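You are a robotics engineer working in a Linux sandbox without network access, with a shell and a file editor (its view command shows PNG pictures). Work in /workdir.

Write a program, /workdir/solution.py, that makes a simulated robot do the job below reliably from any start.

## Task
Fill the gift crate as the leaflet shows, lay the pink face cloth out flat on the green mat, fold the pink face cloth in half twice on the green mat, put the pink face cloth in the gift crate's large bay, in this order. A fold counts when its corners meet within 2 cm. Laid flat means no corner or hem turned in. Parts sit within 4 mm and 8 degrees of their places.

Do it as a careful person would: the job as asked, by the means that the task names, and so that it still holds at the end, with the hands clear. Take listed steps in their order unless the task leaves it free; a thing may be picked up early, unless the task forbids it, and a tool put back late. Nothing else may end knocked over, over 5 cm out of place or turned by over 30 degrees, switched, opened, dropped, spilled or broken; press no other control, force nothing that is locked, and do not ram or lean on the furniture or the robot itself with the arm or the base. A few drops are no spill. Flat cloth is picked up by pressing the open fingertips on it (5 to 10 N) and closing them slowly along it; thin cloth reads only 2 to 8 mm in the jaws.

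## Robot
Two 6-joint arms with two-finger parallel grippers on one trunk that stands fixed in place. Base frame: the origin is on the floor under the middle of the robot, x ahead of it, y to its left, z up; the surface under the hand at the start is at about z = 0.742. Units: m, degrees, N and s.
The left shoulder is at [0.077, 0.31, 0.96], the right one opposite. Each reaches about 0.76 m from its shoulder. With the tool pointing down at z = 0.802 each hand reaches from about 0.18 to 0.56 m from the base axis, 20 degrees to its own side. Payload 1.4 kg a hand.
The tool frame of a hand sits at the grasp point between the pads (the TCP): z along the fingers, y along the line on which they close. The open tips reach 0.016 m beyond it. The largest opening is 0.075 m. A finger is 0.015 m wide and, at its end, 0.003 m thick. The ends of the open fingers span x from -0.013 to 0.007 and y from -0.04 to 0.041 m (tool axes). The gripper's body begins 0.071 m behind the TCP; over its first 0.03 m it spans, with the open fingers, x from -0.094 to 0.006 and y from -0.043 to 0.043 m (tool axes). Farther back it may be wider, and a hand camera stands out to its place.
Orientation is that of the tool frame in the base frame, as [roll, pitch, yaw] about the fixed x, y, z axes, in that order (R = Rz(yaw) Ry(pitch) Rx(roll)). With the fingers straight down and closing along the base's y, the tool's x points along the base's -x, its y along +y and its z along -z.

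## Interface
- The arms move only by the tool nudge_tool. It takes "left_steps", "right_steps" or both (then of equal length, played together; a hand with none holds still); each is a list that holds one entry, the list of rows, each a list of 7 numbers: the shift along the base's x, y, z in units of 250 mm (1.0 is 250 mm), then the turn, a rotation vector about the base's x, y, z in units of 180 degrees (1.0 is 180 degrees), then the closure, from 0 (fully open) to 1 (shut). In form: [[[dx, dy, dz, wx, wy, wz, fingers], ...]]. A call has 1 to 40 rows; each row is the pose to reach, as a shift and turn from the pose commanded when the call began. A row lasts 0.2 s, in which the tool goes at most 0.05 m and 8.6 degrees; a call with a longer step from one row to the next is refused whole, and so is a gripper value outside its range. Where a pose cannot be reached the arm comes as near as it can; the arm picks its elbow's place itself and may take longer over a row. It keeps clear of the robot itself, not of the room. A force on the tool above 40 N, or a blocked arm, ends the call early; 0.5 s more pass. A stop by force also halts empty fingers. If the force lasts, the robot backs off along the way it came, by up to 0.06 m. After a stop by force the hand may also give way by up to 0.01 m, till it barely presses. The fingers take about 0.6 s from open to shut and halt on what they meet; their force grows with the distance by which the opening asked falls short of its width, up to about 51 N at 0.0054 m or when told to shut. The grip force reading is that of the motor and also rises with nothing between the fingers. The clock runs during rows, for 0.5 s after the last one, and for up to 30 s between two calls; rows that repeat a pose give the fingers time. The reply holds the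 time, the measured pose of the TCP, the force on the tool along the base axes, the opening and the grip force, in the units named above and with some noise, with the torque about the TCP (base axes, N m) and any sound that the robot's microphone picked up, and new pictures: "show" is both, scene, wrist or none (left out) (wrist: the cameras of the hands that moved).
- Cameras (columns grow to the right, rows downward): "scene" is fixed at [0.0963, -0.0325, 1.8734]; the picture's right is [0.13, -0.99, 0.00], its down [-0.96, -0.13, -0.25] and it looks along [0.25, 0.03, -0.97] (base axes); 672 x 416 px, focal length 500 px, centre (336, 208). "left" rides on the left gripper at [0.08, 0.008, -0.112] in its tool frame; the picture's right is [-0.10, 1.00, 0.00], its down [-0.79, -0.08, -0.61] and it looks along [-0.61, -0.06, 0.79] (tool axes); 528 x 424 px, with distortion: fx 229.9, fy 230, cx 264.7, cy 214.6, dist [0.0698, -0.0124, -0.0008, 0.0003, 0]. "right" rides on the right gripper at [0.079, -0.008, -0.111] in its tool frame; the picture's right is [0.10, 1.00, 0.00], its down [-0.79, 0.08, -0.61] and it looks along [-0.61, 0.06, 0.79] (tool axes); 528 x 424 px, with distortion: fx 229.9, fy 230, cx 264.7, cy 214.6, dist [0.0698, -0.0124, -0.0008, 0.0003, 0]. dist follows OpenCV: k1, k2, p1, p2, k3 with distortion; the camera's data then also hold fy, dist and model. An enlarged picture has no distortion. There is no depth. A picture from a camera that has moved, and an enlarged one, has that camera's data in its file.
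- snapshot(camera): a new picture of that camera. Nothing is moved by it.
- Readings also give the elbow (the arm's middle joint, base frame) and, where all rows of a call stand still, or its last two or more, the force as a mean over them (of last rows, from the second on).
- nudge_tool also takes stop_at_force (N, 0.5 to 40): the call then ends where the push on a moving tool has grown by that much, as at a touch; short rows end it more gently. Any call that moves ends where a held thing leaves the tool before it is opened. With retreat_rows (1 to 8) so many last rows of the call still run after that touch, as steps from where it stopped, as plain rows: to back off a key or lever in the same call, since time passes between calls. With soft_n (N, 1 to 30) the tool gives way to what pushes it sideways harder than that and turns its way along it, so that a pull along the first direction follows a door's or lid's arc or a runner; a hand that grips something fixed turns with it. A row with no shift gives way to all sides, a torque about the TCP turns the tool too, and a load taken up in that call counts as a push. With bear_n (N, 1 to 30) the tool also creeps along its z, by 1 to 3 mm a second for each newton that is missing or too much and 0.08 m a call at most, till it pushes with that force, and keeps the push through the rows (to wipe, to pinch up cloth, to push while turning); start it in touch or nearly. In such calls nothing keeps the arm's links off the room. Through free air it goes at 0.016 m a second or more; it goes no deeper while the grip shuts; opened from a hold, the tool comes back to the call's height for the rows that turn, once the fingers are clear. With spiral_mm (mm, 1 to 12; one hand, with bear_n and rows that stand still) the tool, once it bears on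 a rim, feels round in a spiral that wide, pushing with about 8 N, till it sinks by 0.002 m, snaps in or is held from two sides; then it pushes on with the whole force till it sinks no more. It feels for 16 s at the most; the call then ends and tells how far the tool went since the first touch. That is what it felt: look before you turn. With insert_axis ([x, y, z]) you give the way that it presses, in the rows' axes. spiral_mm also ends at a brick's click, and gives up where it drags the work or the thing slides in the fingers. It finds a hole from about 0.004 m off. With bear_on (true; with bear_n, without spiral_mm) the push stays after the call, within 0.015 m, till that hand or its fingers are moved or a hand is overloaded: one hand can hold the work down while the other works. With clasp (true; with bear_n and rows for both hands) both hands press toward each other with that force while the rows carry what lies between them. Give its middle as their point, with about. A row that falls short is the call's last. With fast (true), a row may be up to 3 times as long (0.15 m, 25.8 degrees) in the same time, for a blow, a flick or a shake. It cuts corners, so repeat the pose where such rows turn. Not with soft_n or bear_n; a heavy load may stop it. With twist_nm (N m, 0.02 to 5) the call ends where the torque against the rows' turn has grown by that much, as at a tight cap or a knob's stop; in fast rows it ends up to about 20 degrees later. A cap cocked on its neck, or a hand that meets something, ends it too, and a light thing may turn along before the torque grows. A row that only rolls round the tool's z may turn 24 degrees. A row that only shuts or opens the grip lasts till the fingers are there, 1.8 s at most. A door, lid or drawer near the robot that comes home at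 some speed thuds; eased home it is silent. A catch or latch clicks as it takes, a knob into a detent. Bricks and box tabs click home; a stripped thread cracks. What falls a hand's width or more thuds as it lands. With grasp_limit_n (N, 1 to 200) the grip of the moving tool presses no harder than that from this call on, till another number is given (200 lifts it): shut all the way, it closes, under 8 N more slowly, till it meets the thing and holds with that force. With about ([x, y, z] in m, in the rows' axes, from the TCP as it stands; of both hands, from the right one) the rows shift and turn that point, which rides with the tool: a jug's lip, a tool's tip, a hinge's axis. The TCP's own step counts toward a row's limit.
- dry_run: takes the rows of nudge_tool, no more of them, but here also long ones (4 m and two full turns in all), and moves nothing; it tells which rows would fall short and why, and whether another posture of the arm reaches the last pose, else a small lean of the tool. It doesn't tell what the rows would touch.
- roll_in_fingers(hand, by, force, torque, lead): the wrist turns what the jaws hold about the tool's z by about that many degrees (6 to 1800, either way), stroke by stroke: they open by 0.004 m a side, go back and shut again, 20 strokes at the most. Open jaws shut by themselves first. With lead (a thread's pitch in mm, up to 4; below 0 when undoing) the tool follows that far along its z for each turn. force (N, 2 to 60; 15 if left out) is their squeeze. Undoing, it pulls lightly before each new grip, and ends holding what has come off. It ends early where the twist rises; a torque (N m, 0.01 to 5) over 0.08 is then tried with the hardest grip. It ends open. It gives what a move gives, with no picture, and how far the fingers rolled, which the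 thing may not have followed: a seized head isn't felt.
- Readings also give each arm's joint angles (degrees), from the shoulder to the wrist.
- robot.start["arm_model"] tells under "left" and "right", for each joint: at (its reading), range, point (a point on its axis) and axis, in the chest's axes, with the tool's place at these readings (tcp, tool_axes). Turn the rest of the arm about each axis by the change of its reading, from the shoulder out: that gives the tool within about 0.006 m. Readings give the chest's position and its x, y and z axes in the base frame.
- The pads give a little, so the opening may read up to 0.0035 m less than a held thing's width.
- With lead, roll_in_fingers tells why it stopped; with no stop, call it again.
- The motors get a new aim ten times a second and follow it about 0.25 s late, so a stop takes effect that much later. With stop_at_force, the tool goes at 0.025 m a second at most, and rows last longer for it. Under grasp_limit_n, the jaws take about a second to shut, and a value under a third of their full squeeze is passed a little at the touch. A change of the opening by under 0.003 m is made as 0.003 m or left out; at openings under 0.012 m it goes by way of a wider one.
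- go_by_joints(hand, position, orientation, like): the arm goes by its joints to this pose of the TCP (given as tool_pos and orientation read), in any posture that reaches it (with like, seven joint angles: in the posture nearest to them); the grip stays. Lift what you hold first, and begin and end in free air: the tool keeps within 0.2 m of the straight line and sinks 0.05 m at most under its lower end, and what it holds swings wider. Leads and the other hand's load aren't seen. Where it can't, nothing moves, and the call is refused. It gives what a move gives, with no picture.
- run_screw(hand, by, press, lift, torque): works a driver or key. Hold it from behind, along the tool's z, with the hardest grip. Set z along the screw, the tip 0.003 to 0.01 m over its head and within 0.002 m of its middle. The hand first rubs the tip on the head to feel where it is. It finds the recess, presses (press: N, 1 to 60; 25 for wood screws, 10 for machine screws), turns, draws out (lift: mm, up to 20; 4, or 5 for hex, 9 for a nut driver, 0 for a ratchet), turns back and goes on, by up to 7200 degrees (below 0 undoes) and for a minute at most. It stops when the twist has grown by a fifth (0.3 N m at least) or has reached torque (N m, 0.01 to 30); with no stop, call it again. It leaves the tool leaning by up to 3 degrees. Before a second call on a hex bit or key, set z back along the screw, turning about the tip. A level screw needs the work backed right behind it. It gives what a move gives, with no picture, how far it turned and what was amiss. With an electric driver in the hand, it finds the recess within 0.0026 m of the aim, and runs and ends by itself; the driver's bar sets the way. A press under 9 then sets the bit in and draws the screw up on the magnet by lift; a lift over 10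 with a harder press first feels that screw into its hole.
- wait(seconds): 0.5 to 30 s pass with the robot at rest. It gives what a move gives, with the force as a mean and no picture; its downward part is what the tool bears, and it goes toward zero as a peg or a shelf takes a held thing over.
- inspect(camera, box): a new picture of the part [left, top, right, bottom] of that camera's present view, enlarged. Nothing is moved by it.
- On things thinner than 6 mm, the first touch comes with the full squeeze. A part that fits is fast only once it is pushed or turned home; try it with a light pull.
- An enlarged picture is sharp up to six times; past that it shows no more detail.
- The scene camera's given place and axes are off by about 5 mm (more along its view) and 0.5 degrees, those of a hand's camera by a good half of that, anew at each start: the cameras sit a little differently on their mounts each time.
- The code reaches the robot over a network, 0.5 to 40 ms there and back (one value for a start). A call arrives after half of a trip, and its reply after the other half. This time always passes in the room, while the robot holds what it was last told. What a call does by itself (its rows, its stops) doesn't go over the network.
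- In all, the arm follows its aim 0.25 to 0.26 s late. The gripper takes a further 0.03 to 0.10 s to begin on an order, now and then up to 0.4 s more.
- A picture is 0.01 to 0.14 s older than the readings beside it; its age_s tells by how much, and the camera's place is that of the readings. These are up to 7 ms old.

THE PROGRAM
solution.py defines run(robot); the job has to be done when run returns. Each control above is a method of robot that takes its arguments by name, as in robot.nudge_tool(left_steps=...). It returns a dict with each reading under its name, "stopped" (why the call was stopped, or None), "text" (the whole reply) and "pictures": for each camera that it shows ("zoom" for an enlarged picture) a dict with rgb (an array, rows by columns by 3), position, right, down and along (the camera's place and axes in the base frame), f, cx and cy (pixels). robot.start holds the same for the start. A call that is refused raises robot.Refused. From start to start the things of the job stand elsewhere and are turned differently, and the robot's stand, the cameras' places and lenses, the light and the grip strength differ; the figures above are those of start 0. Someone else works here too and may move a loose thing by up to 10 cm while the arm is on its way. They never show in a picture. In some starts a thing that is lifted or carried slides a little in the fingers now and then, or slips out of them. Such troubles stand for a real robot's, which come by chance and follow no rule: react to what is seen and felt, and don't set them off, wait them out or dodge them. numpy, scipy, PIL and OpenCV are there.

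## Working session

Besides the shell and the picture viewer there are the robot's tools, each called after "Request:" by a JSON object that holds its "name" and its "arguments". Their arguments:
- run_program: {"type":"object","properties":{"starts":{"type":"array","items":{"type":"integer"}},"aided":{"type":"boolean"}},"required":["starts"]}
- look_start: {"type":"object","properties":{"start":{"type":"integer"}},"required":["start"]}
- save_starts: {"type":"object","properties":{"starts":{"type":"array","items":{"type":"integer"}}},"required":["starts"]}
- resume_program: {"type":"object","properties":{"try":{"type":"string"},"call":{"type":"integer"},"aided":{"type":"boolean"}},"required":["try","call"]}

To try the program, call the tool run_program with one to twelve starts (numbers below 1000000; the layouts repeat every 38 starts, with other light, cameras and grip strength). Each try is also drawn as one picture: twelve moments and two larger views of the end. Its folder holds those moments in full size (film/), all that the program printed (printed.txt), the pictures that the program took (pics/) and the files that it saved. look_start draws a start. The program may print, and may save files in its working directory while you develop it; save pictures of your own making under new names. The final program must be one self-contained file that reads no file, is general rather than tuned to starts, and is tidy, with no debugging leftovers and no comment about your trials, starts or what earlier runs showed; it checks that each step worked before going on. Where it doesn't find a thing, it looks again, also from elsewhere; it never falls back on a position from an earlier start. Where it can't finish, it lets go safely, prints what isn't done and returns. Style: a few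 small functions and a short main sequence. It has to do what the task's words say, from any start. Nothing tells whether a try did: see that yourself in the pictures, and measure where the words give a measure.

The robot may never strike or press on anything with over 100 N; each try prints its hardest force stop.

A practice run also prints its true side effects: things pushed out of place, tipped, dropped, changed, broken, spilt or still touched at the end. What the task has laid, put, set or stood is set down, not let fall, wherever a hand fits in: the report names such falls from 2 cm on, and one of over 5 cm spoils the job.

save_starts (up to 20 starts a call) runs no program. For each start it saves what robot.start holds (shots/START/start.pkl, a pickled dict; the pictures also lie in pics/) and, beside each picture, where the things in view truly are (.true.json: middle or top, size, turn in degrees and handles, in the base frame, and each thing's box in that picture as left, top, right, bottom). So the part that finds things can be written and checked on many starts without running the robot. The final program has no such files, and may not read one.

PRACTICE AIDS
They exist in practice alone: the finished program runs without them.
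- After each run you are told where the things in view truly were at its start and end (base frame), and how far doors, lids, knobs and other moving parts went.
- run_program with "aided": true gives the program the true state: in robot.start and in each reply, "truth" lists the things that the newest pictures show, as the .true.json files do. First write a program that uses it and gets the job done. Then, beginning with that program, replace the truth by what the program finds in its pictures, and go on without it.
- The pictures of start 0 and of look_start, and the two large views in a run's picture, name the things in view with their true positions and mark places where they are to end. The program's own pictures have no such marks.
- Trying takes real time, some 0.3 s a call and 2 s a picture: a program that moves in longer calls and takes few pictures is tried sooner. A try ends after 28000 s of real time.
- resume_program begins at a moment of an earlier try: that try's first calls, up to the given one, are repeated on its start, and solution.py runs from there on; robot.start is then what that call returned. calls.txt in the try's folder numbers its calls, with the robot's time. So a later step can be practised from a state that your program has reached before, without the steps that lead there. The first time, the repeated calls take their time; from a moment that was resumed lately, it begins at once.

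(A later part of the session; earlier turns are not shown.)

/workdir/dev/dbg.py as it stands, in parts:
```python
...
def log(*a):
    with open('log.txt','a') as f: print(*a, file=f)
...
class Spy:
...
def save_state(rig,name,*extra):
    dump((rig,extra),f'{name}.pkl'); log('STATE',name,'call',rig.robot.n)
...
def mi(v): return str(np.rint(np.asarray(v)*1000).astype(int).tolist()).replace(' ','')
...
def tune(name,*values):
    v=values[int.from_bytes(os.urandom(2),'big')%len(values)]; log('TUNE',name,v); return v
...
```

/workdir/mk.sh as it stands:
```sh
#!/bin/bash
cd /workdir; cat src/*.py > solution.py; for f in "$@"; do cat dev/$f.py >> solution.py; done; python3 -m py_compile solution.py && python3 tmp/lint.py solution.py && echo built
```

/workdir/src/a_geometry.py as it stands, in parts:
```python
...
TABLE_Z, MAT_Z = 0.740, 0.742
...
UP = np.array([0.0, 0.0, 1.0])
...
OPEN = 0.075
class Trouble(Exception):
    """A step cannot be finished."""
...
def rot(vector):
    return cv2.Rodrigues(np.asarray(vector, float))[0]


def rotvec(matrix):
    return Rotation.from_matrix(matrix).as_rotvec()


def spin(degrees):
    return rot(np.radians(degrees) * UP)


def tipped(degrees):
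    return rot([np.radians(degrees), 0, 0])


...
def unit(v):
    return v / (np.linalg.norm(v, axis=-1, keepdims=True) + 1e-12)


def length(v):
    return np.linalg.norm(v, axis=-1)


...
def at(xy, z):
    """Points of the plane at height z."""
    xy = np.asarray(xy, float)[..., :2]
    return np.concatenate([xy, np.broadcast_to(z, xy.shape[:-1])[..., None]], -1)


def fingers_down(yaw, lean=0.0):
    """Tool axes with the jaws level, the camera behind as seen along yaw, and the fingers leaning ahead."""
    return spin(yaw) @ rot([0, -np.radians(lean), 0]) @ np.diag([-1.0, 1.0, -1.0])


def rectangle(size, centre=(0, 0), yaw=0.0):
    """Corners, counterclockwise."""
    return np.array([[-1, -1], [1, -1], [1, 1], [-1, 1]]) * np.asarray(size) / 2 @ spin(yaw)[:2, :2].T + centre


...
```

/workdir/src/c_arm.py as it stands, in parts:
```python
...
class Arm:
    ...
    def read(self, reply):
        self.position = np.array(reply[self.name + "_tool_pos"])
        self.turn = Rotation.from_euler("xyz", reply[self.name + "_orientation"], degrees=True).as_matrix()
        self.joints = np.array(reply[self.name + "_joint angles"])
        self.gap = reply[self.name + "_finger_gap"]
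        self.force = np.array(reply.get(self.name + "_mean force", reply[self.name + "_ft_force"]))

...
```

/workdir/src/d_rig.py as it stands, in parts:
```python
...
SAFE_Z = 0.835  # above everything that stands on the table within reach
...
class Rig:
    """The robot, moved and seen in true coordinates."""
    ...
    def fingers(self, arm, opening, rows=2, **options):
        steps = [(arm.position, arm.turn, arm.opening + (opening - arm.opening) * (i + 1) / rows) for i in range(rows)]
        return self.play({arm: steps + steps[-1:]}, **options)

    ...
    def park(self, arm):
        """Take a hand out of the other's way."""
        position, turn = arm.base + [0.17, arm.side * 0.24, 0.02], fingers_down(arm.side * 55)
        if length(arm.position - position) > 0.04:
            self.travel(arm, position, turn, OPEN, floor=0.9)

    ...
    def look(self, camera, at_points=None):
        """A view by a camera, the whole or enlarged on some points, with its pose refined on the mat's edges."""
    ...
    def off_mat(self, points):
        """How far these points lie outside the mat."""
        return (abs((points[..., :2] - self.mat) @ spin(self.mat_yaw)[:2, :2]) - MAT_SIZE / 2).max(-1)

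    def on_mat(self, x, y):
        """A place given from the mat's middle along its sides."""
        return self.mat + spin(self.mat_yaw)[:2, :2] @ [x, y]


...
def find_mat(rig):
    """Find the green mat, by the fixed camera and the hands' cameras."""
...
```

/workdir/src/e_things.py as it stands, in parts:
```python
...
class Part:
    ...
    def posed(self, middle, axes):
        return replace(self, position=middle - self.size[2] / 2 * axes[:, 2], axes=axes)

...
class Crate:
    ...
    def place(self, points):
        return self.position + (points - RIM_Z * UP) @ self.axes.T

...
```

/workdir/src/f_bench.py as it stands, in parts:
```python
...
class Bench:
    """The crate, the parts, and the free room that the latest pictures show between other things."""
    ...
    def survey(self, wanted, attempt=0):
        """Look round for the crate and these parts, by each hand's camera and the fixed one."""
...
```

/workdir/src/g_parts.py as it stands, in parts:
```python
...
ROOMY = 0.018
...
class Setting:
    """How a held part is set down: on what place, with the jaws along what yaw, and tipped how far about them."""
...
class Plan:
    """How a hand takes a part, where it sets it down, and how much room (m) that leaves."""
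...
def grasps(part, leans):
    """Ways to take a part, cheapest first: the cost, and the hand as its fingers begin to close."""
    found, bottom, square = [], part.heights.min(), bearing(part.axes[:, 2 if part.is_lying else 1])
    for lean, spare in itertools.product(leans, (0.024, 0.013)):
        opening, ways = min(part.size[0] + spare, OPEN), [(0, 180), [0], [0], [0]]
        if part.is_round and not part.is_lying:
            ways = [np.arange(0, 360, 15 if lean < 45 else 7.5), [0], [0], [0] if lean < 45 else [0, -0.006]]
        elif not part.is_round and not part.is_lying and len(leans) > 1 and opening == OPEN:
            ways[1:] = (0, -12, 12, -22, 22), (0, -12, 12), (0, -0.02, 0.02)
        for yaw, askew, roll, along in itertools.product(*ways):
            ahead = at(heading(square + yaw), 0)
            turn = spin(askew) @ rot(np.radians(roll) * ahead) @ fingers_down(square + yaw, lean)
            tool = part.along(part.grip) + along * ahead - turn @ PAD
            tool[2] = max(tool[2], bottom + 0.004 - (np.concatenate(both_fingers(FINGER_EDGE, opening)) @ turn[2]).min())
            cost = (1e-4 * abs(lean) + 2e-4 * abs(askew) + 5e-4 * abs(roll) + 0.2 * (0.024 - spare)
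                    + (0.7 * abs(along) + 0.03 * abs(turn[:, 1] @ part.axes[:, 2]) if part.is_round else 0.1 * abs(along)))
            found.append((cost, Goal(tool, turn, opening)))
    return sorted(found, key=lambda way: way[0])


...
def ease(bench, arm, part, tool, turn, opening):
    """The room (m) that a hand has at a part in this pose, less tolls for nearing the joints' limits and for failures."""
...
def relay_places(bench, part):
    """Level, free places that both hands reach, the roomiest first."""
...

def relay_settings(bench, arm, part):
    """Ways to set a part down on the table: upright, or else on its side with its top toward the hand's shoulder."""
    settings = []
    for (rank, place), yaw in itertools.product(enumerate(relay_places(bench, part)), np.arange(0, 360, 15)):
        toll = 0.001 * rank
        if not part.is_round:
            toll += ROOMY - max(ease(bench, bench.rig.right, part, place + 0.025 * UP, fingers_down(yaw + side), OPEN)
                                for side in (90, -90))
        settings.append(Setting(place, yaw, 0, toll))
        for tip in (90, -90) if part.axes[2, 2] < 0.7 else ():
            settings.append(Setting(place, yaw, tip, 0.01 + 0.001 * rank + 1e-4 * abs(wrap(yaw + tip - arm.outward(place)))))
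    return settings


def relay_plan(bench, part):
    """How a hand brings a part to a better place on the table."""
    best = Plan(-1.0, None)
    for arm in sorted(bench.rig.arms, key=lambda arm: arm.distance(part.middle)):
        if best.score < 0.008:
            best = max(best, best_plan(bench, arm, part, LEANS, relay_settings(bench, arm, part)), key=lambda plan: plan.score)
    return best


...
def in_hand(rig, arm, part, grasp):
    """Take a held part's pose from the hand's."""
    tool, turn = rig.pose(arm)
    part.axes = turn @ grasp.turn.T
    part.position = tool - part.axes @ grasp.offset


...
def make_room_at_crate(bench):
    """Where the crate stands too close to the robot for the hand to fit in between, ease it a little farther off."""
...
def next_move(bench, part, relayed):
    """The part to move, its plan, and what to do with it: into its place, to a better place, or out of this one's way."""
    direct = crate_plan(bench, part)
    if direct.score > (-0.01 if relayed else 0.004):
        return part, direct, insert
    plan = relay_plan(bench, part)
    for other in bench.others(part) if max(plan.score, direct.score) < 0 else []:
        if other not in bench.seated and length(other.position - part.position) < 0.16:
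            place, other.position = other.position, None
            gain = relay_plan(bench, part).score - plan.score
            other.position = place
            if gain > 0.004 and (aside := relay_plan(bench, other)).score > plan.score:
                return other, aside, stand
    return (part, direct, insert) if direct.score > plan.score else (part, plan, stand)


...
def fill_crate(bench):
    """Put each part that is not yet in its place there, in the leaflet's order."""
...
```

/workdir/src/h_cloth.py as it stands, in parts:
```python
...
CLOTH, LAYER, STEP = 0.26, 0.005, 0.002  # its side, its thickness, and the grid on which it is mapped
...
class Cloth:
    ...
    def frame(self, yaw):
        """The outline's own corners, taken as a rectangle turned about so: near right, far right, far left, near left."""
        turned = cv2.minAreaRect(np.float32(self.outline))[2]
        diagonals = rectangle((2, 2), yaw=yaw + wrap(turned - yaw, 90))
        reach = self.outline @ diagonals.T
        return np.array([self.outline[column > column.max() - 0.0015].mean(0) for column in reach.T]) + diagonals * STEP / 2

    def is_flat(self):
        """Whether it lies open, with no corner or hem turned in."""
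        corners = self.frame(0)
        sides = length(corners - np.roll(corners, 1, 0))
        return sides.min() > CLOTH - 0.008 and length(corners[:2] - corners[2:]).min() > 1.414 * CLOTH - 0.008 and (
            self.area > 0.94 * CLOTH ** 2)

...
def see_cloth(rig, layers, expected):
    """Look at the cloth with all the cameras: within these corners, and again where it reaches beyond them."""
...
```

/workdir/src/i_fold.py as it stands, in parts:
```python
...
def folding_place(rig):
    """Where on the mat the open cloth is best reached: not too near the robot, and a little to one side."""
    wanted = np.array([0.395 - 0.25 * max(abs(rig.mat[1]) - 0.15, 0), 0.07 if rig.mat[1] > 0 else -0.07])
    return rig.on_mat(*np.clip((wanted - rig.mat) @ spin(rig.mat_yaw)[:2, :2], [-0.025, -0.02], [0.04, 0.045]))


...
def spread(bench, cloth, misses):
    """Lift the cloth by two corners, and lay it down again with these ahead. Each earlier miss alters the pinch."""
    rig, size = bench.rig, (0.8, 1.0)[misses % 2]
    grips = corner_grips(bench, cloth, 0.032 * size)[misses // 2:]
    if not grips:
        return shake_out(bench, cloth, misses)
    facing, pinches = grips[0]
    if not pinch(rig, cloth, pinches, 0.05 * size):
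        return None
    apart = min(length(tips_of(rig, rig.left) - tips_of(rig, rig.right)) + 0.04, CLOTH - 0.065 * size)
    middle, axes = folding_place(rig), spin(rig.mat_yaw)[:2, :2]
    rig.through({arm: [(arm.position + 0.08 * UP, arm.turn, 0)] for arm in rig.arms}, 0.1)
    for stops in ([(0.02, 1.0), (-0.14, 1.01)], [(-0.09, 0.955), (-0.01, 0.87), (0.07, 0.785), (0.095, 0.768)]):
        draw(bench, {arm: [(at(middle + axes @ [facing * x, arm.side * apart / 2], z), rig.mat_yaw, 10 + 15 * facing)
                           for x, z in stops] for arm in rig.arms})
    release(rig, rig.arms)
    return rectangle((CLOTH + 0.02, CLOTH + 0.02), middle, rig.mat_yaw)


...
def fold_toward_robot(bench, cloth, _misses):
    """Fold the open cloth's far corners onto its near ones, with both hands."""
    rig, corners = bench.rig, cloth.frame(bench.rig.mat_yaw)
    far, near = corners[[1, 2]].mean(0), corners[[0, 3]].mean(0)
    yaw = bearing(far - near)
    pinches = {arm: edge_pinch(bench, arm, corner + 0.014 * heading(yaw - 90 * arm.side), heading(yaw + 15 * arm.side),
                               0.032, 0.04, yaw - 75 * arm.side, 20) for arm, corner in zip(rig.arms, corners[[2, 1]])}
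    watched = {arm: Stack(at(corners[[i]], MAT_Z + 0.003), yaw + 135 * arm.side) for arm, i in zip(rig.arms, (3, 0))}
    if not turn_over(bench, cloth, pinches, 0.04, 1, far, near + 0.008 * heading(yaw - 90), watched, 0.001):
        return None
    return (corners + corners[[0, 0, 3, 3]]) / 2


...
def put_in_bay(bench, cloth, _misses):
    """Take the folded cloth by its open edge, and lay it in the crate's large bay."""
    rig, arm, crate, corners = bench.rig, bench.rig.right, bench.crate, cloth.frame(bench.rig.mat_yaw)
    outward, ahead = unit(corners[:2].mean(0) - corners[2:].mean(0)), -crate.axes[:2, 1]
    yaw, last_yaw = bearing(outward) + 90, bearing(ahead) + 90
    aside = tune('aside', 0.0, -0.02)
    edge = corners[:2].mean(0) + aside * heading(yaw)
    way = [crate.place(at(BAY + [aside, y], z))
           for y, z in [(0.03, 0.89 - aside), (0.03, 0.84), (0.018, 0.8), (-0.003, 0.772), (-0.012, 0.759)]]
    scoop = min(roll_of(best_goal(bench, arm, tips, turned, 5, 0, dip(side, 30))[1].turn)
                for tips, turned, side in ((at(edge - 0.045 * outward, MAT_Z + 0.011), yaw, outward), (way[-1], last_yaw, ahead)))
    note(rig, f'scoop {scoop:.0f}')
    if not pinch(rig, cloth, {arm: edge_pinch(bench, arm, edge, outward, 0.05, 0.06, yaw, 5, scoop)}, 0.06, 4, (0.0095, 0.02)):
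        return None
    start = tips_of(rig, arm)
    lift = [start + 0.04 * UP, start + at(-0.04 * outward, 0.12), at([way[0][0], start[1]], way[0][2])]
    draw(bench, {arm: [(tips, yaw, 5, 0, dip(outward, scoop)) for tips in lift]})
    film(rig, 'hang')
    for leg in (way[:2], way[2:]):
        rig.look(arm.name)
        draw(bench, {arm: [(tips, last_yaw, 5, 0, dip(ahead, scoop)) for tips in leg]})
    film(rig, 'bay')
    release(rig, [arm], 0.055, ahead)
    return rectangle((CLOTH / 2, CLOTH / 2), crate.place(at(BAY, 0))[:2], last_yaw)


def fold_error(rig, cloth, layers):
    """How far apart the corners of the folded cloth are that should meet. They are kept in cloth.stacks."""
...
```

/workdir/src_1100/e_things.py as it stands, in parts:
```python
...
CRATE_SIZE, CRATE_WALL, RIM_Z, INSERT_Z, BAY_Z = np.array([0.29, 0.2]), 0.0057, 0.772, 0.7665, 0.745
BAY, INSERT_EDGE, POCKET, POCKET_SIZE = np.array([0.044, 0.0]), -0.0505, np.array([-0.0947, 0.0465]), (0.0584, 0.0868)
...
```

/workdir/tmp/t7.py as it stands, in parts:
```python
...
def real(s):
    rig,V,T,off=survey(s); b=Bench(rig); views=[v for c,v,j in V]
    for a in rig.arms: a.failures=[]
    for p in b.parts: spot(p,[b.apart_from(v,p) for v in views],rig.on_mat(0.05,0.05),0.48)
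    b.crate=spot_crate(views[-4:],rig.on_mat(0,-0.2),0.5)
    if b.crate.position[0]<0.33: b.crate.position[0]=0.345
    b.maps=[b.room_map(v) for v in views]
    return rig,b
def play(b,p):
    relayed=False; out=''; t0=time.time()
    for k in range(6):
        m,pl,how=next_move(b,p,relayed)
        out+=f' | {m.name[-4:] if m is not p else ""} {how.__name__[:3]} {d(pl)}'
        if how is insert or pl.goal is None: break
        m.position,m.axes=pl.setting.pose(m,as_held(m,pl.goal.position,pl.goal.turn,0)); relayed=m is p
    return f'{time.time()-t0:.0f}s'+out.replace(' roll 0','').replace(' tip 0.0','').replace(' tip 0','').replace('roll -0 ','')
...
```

```bash
cd /workdir && cat > tmp/t9.py <<'E'
exec(open('/workdir/tmp/t7.py').read().split("if __name__=='__main__':\n  for s in map(int,sys.argv[1:]):")[0])
s=int(sys.argv[1]); rig,b=real(s); print(s,mi(rig.mat)); rng=np.random.default_rng(s)
for p in b.parts[:2]: p.position,p.axes=b.crate.place(p.place),b.crate.axes; b.seated.append(p)
b.parts[3].position=None
p=b.parts[2]
for name,xy,z in (('mat',rig.on_mat(-.12,.13),MAT_Z),('far',rig.on_mat(.16,.16),MAT_Z),('cloth',rig.on_mat(.03,0),.76),('bay',b.crate.place(at(BAY,0))[:2],.745)):
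    for to in (0,70,180):
        q=p.posed(at(xy,z+0.012),spin(to+90)@tipped(90)); p.position,p.axes=q.position,q.axes
        print('  ',name,to,play(b,p),flush=True)
E
(timeout 560 python3 tmp/t9.py 27 > tmp/o1.txt 2>&1 &) ; timeout 560 python3 tmp/t9.py 8 > tmp/o2.txt 2>&1; sleep 15; cat tmp/o1.txt tmp/o2.txt | sed 's/ins .*//' | cut -c1-260
```

```text
27 [340,-30]
   mat 0 13s |  sta -4 r yaw 0 lean -10 to [250,-150] yaw -75 tip 90 |  sta 2 r yaw 105 lean 10 to [250,-105] yaw 75 tip -90 |  sta 6 r yaw 75 lean -0 to [250,-105] yaw 60 tip -90 |  sta 6 r yaw 60 lean -0 to [250,-105] yaw 60 tip -90 |  sta 6 r yaw 60 lean -0
   mat 70 3s |  sta 2 l yaw -110 lean 50 to [250,105] yaw 30 |  
   mat 180 9s |  sta -1 l yaw -0 lean -0 to [250,-105] yaw -75 tip -90 |  sta 7 l yaw -75 lean -0 to [250,-105] yaw -60 tip -90 |  sta 7 l yaw -60 lean -0 to [250,-105] yaw -60 tip -90 |  sta 7 l yaw -60 lean -0 to [250,-105] yaw -60 tip -90 |  sta 7 l yaw -60
   far 0 10s |  sta -13 l yaw 0 lean 20 to [250,-105] yaw -165 tip 90 |  sta 6 r yaw 15 lean -10 to [250,-105] yaw 45 tip -90 |  sta 6 l yaw 45 lean -0 to [250,-105] yaw -60 tip -90 |  sta 7 l yaw -60 lean -0 to [250,-105] yaw -60 tip -90 |  sta 7 l yaw -60 le
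   far 70 14s |  sta 0 l yaw -110 lean -0 to [250,-105] yaw -75 tip -90 |  sta 7 l yaw -75 lean -0 to [250,-105] yaw -60 tip -90 |  sta 7 l yaw -60 lean -0 to [250,-105] yaw -60 tip -90 |  sta 7 l yaw -60 lean -0 to [250,-105] yaw -60 tip -90 |  sta 7 l yaw -6
   far 180 11s |  sta 0 l yaw -0 lean 20 to [250,-150] yaw -75 tip -90 |  sta 7 l yaw -75 lean -0 to [250,-105] yaw -60 tip -90 |  sta 7 l yaw -60 lean -0 to [250,-105] yaw -60 tip -90 |  sta 7 l yaw -60 lean -0 to [250,-105] yaw -60 tip -90 |  sta 7 l yaw -60
8 [500,-30]
   mat 0 8s |  sta 5 r yaw 180 lean -10 to [340,0] yaw 45 tip -90 |  sta 8 r yaw 45 lean -0 to [340,0] yaw 45 tip -90 |  sta 8 r yaw 45 lean -0 to [340,0] yaw 45 tip -90 |  sta 8 r yaw 45 lean -0 to [340,0] yaw 45 tip -90 |  sta 8 r yaw 45 lean -0 to [340,0] y
   mat 70 2s |  sta 10 l yaw -110 lean 38 to [340,0] yaw 60 |  
   mat 180 5s |  sta 7 l yaw -0 lean -0 to [340,0] yaw -45 tip -90 |  sta 8 l yaw -45 lean -0 to [340,0] yaw -45 tip -90 |  sta 8 l yaw -45 lean -0 to [340,0] yaw -45 tip -90 |  sta 8 l yaw -45 lean -0 to [340,0] yaw -45 tip -90 |  sta 8 l yaw -45 lean -0 to [
   far 0 7s |  sta -5 l yaw 0 lean 30 to [340,0] yaw -135 tip 90 |  sta 8 r yaw 45 lean -0 to [340,0] yaw 45 tip -90 |  sta 8 r yaw 45 lean -0 to [340,0] yaw 45 tip -90 |  sta 8 r yaw 45 lean -0 to [340,0] yaw 45 tip -90 |  sta 8 r yaw 45 lean -0 to [340,0] ya
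   far 70 0s |  sta -1000 
   far 180 1s |  sta 12 l yaw -0 lean 45 to [340,0] yaw 75 |  
   cloth 0 6s |  sta -7 r yaw 0 lean 20 to [340,-45] yaw 150 tip 90 |  sta 8 l yaw -30 lean -0 to [340,0] yaw -45 tip -90 |  sta 8 l yaw -45 lean -0 to [340,0] yaw -45 tip -90 |  sta 8 l yaw -45 lean -0 to [340,0] yaw -45 tip -90 |  sta 8 l yaw -45 lean -0 to 
   cloth 70 2s |  sta -6 l yaw -110 lean 54 to [340,0] yaw 75 |  
   cloth 180 2s |  sta -3 l yaw -0 lean 38 to [340,45] yaw 45 |  
   bay 0 3s |  sta -1 r yaw 0 lean -0 to [340,0] yaw -60 tip 90 |  sta 6 r yaw 120 lean 45 to [340,-45] yaw -75 |  
   bay 70 9s |  sta 7 r yaw -110 lean 10 to [340,0] yaw 45 tip -90 |  sta 8 r yaw 45 lean -0 to [340,0] yaw 45 tip -90 |  sta 8 r yaw 45 lean -0 to [340,0] yaw 45 tip -90 |  sta 8 r yaw 45 lean -0 to [340,0] yaw 45 tip -90 |  sta 8 r yaw 45 lean -0 to [340,0] 
   bay 180 8s |  sta 7 r yaw -0 lean 10 to [340,0] yaw 45 tip -90 |  sta 8 r yaw 45 lean -0 to [340,0] yaw 45 tip -90 |  sta 8 r yaw 45 lean -0 to [340,0] yaw 45 tip -90 |  sta 8 r yaw 45 lean -0 to [340,0] yaw 45 tip -90 |  sta 8 r yaw 45 lean -0 to [340,0] y
```

```bash
cd /workdir && python3 - <<'E'
def sub(path, old, new, count=1):
    s=open(path).read(); assert old in s,(path,old[:60]); open(path,'w').write(s.replace(old,new,count))
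sub('src/g_parts.py','''        elif not part.is_round and not part.is_lying and len(leans) > 1 and opening == OPEN:
''','''        elif part.is_round:
            ways[1:3] = (0, -15, 15, -30, 30)[:5 if spare > 0.02 else 3], (0, -15, 15)
        elif not part.is_lying and len(leans) > 1 and opening == OPEN:
''')
sub('src/g_parts.py','''            cost = (1e-4 * abs(lean) + 2e-4 * abs(askew) + 5e-4 * abs(roll) + 0.2 * (0.024 - spare)
                    + (0.7 * abs(along) + 0.03 * abs(turn[:, 1] @ part.axes[:, 2]) if part.is_round else 0.1 * abs(along)))
''','''            cost = (1e-4 * abs(lean) + 2e-4 * abs(askew) + 5e-4 * abs(roll) + 0.2 * (0.024 - spare)
                    + (0.7 if part.is_round else 0.1) * abs(along) + 0.04 * abs(turn[:2, 1] @ part.axes[:2, 2]) * (not part.is_lying))
''')
s=open('src/g_parts.py').read()
a=s.index('def relay_settings'); b=s.index('def relay_plan')
s=s[:a]+'''def relay_settings(bench, part):
    """Ways to set a part down on the table, upright or else on its side, with tolls for what makes the next grasp hard."""
    def hardship(arms, place, yaws, lean, opening):
        return ROOMY - max(ease(bench, arm, part, place, fingers_down(yaw, lean), opening) for arm in arms for yaw in yaws)

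    rig, settings = bench.rig, []
    for (rank, place), yaw in itertools.product(enumerate(relay_places(bench, part)), np.arange(0, 360, 15)):
        toll = 0 if part.is_round else hardship([rig.right], place + 0.025 * UP, (yaw + 90, yaw - 90), 0, OPEN)
        settings.append(Setting(place, yaw, 0, 0.001 * rank + toll))
        if part.axes[2, 2] < 0.7:
            toll = 0.012 + hardship(rig.arms, place + (part.size[1] / 2 + 0.009) * UP, [yaw + 90], 42, part.size[0] + 0.013)
            settings += [Setting(place, yaw, 90, toll), Setting(place, yaw + 180, -90, toll)]
    return settings


'''+s[b:]
s=s.replace('''    best = Plan(-1.0, None)
    for arm in sorted''','''    best, settings = Plan(-1.0, None), relay_settings(bench, part)
    for arm in sorted''').replace('LEANS, relay_settings(bench, arm, part))','LEANS, settings)').replace('relay_settings(bench, arm, part)','relay_settings(bench, part)')
open('src/g_parts.py','w').write(s)
E
sed -i "s/for k in range(6)/for k in range(4)/" tmp/t7.py
(timeout 560 python3 tmp/t9.py 27 > tmp/o1.txt 2>&1 &) ; timeout 560 python3 tmp/t9.py 8 > tmp/o2.txt 2>&1; sleep 45; cat tmp/o1.txt tmp/o2.txt | sed 's/ins .*//' | cut -c1-200
```

```text
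27 [340,-30]
   mat 0 14s |  sta 1 l yaw 30 lean -33 to [250,105] yaw -105 |  
   mat 70 14s |  sta 2 l yaw -110 lean 50 to [250,105] yaw 30 |  
   mat 180 15s |  sta -5 r yaw -0 lean -10 to [250,-150] yaw -75 tip -90 |  sta -2 l yaw -75 lean 38 to [250,105] yaw 60 |  
   far 0 16s |  sta -16 r yaw 165 lean -10 roll -15 to [250,-150] yaw -75 tip -90 |  sta -2 l yaw -75 lean 38 to [250,105] yaw 60 |  
   far 70 12s |  sta -0 l yaw 85 lean -40 to [250,105] yaw -120 |  
   far 180 8s |  sta -0 l yaw -0 lean 38 to [250,105] yaw 60 |  
   cloth 0 20s |  sta -9 l yaw -165 lean -0 to [250,-105] yaw -75 tip -90 |  sta -2 l yaw -75 lean 38 to [250,105] yaw 60 |  

   bay 180 15s |  sta 2 r yaw -0 lean 10 to [250,-105] yaw 75 tip -90 |  sta 6 r yaw 75 lean -0 to [250,-105] yaw 60 tip -90 |  sta 6 r yaw 60 lean -0 to [250,-105] yaw 60 tip -90 |  sta 6 r yaw 60 le
8 [500,-30]
   mat 0 6s |  sta 7 l yaw 0 lean -32 roll -15 to [340,0] yaw -90 |  
   mat 70 4s |  sta 10 l yaw -110 lean 38 to [340,0] yaw 60 |  
   mat 180 12s |  sta 5 l yaw -0 lean -0 to [340,-45] yaw -90 tip -90 |  sta 10 l yaw -90 lean 45 to [340,0] yaw 75 |  
   far 0 7s |  sta 1 l yaw 0 lean 30 to [340,0] yaw -90 tip 90 |  sta 9 r yaw 90 lean 45 to [340,-45] yaw -75 |  
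   far 70 3s |  sta 0 l yaw -95 lean 43 roll 15 to [340,0] yaw 60 |  
   far 180 1s |  sta 12 l yaw -0 lean 45 to [340,0] yaw 75 |  
   cloth 0 6s |  sta -3 r yaw 0 lean 20 to [340,-45] yaw 75 tip 90 |  sta 12 l yaw -105 lean 45 to [340,0] yaw 75 |  
   cloth 70 6s |  sta -3 r yaw 70 lean 20 to [340,-45] yaw 75 tip 90 |  sta 12 l yaw -105 lean 45 to [340,0] yaw 75 |  
   cloth 180 3s |  sta -3 l yaw -0 lean 38 to [340,45] yaw 45 |  
   bay 0 6s |  sta 5 r yaw 0 lean -0 to [340,-45] yaw 75 tip 90 |  sta 12 l yaw -105 lean 45 to [340,0] yaw 75 |  
   bay 70 7s |  sta 5 r yaw 70 lean -0 to [340,-45] yaw 75 tip 90 |  sta 12 l yaw -105 lean 45 to [340,0] yaw 75 |  
   bay 180 2s |  sta 5 r yaw 30 lean 45 to [340,-45] yaw -75 |  
```

```bash
cd /workdir && python3 - <<'E'
def sub(path, old, new, count=1):
    s=open(path).read(); assert old in s,(path,old[:60]); open(path,'w').write(s.replace(old,new,count))
sub('src/g_parts.py','def relay_settings(bench, part):','def relay_settings(bench, part, on_side):')
sub('src/g_parts.py','        if part.axes[2, 2] < 0.7:\n','        if on_side:\n')
sub('src/g_parts.py','''def relay_plan(bench, part):
    """How a hand brings a part to a better place on the table."""
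    best, settings = Plan(-1.0, None), relay_settings(bench, part)
''','''def relay_plan(bench, part, relayed=False):
    """How a hand brings a part to a better place on the table. One that lies there already is stood up."""
    best, settings = Plan(-1.0, None), relay_settings(bench, part, part.axes[2, 2] < (-0.7 if relayed else 0.7))
''')
sub('src/g_parts.py','relay_settings(bench, part))[1]','relay_settings(bench, part, True))[1]')
sub('src/g_parts.py','''    plan = relay_plan(bench, part)
    for other''','''    plan = relay_plan(bench, part, relayed)
    for other''')
sub('src/g_parts.py','gain = relay_plan(bench, part).score','gain = relay_plan(bench, part, relayed).score')
# cloth edits
sub('src/i_fold.py','([(0.02, 1.0), (-0.14, 1.01)], [(-0.09, 0.955), (-0.01, 0.87), (0.07, 0.785), (0.095, 0.768)])','([(0.02, 1.0), (-0.16, 1.01)], [(-0.115, 0.955), (-0.035, 0.87), (0.045, 0.785), (0.065, 0.768), (0.095, 0.766)])')
sub('src/i_fold.py','watched, 0.001):','watched, -0.006):')
sub('src/i_fold.py',"aside = tune('aside', 0.0, -0.02)","aside = tune('aside', -0.03, -0.02)")
E
cat > src/j_main.py <<'E'


# ---------------------------------------------------------------- the job

CLOTH_STEPS = (spread, fold_toward_robot, fold_to_the_right, put_in_bay, shake_out)
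LAYERS = (1, 1, 2, 4, 4)  # of the cloth, after so many steps
WITHIN = {2: 0.02, 3: 0.0165, 4: 0.0185}  # how far apart its corners may be seen then


def steps_done(bench, cloth, hoped, leeway):
    """How many steps the cloth shows as done, of those hoped for; -1 if it has to be shaken out."""
    rig, crate = bench.rig, bench.crate
    if hoped < 2:
        return min(hoped + 1, 1) * int(cloth.is_flat() and length(cloth.middle - folding_place(rig)) < 0.035) - (hoped < 0)
    if hoped == 4 and (abs((at(cloth.outline, RIM_Z) - crate.position) @ crate.axes[:, :2] - BAY) > BAY_SIZE / 2 + 0.004).any():
        hoped = 3
    on_mat = hoped == 4 or rig.off_mat(cloth.outline).max() < 0.005
    return hoped if on_mat and fold_error(rig, cloth, LAYERS[hoped]) < WITHIN[hoped] + leeway else -1


def fold_and_stow(bench):
    """Spread the cloth, fold it twice and lay it in the bay, looking at it after each step and beginning anew if need be."""
    rig, expected = bench.rig, rectangle((0.25, 0.3), bench.rig.mat)
    done = misses = spreads = rounds = 0
    while rounds < 5 and misses < 10 and spreads < 16:
        cloth = see_cloth(rig, LAYERS[done], expected)
        done = steps_done(bench, cloth, done, 0.002 * rounds)
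        if done == 0 and spreads % 4 == 3 and cloth.area < 0.85 * CLOTH ** 2:
            done = -1
        note_stage(bench, cloth, done)
        if done == 4:
            return
        if done == 3:
            check_crate(bench)
        expected = CLOTH_STEPS[done](bench, cloth, misses)
        if expected is None:
            misses, expected = misses + 1, cloth.frame(0)
        else:
            rounds += done == 1 and spreads > 0 and hasattr(bench, "folded")
            misses, spreads, done = 0, (spreads + 1) * (done < 1), done + 1
    raise Trouble("the cloth is not folded and in the bay")
E
cat > dev/d1.py <<'E'
_carry=carry; DROPS={}
RNG=np.random.default_rng(int.from_bytes(os.urandom(4),'big'))
def carry(bench,arm,part,grasp,position,axes):
    rig=bench.rig
    if DROPS.get(part.name,0)<1 and RNG.random()<0.6:
        DROPS[part.name]=1; in_hand(rig,arm,part,grasp); start=part.position; f=RNG.uniform(0.1,0.9)
        p=at(start+f*(position-start),SAFE_Z); a=rot(rotvec(axes@part.axes.T)*f)@part.axes
        _carry(bench,arm,part,grasp,p,rot(np.r_[RNG.normal(size=2)*0.15,0])@a)
        way=unit(at(position-start,0))*0.02
        rig.play({arm:[(arm.position+way*k,arm.turn,0 if k<2 else OPEN) for k in range(1,6)]}); log('DROP',part.name,mi(p)); arm.opening=0
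        rig.fingers(arm,0,rows=1); return
    _carry(bench,arm,part,grasp,position,axes)
@guarded
def run(robot):
    rig=Rig(Spy(robot)); find_mat(rig); rig.look('scene'); bench=Bench(rig)
    _call=rig.call
    def call(c,**k):
        if rig.robot.clock>800: raise TimeoutError('clock')
        return _call(c,**k)
    rig.call=call
    try: bench.survey(bench.parts); make_room_at_crate(bench); fill_crate(bench)
    except Trouble as t: print('TROUBLE',t)
    del rig.call
    rig.park(rig.right); bench.maps=[]; save_state(rig,'filled',bench); print('seated',len(bench.seated),'clock',rig.robot.clock)
E
mv src/j_main.py tmp/j_main_draft.py; ./mk.sh dbg d1
```

```text
built
```

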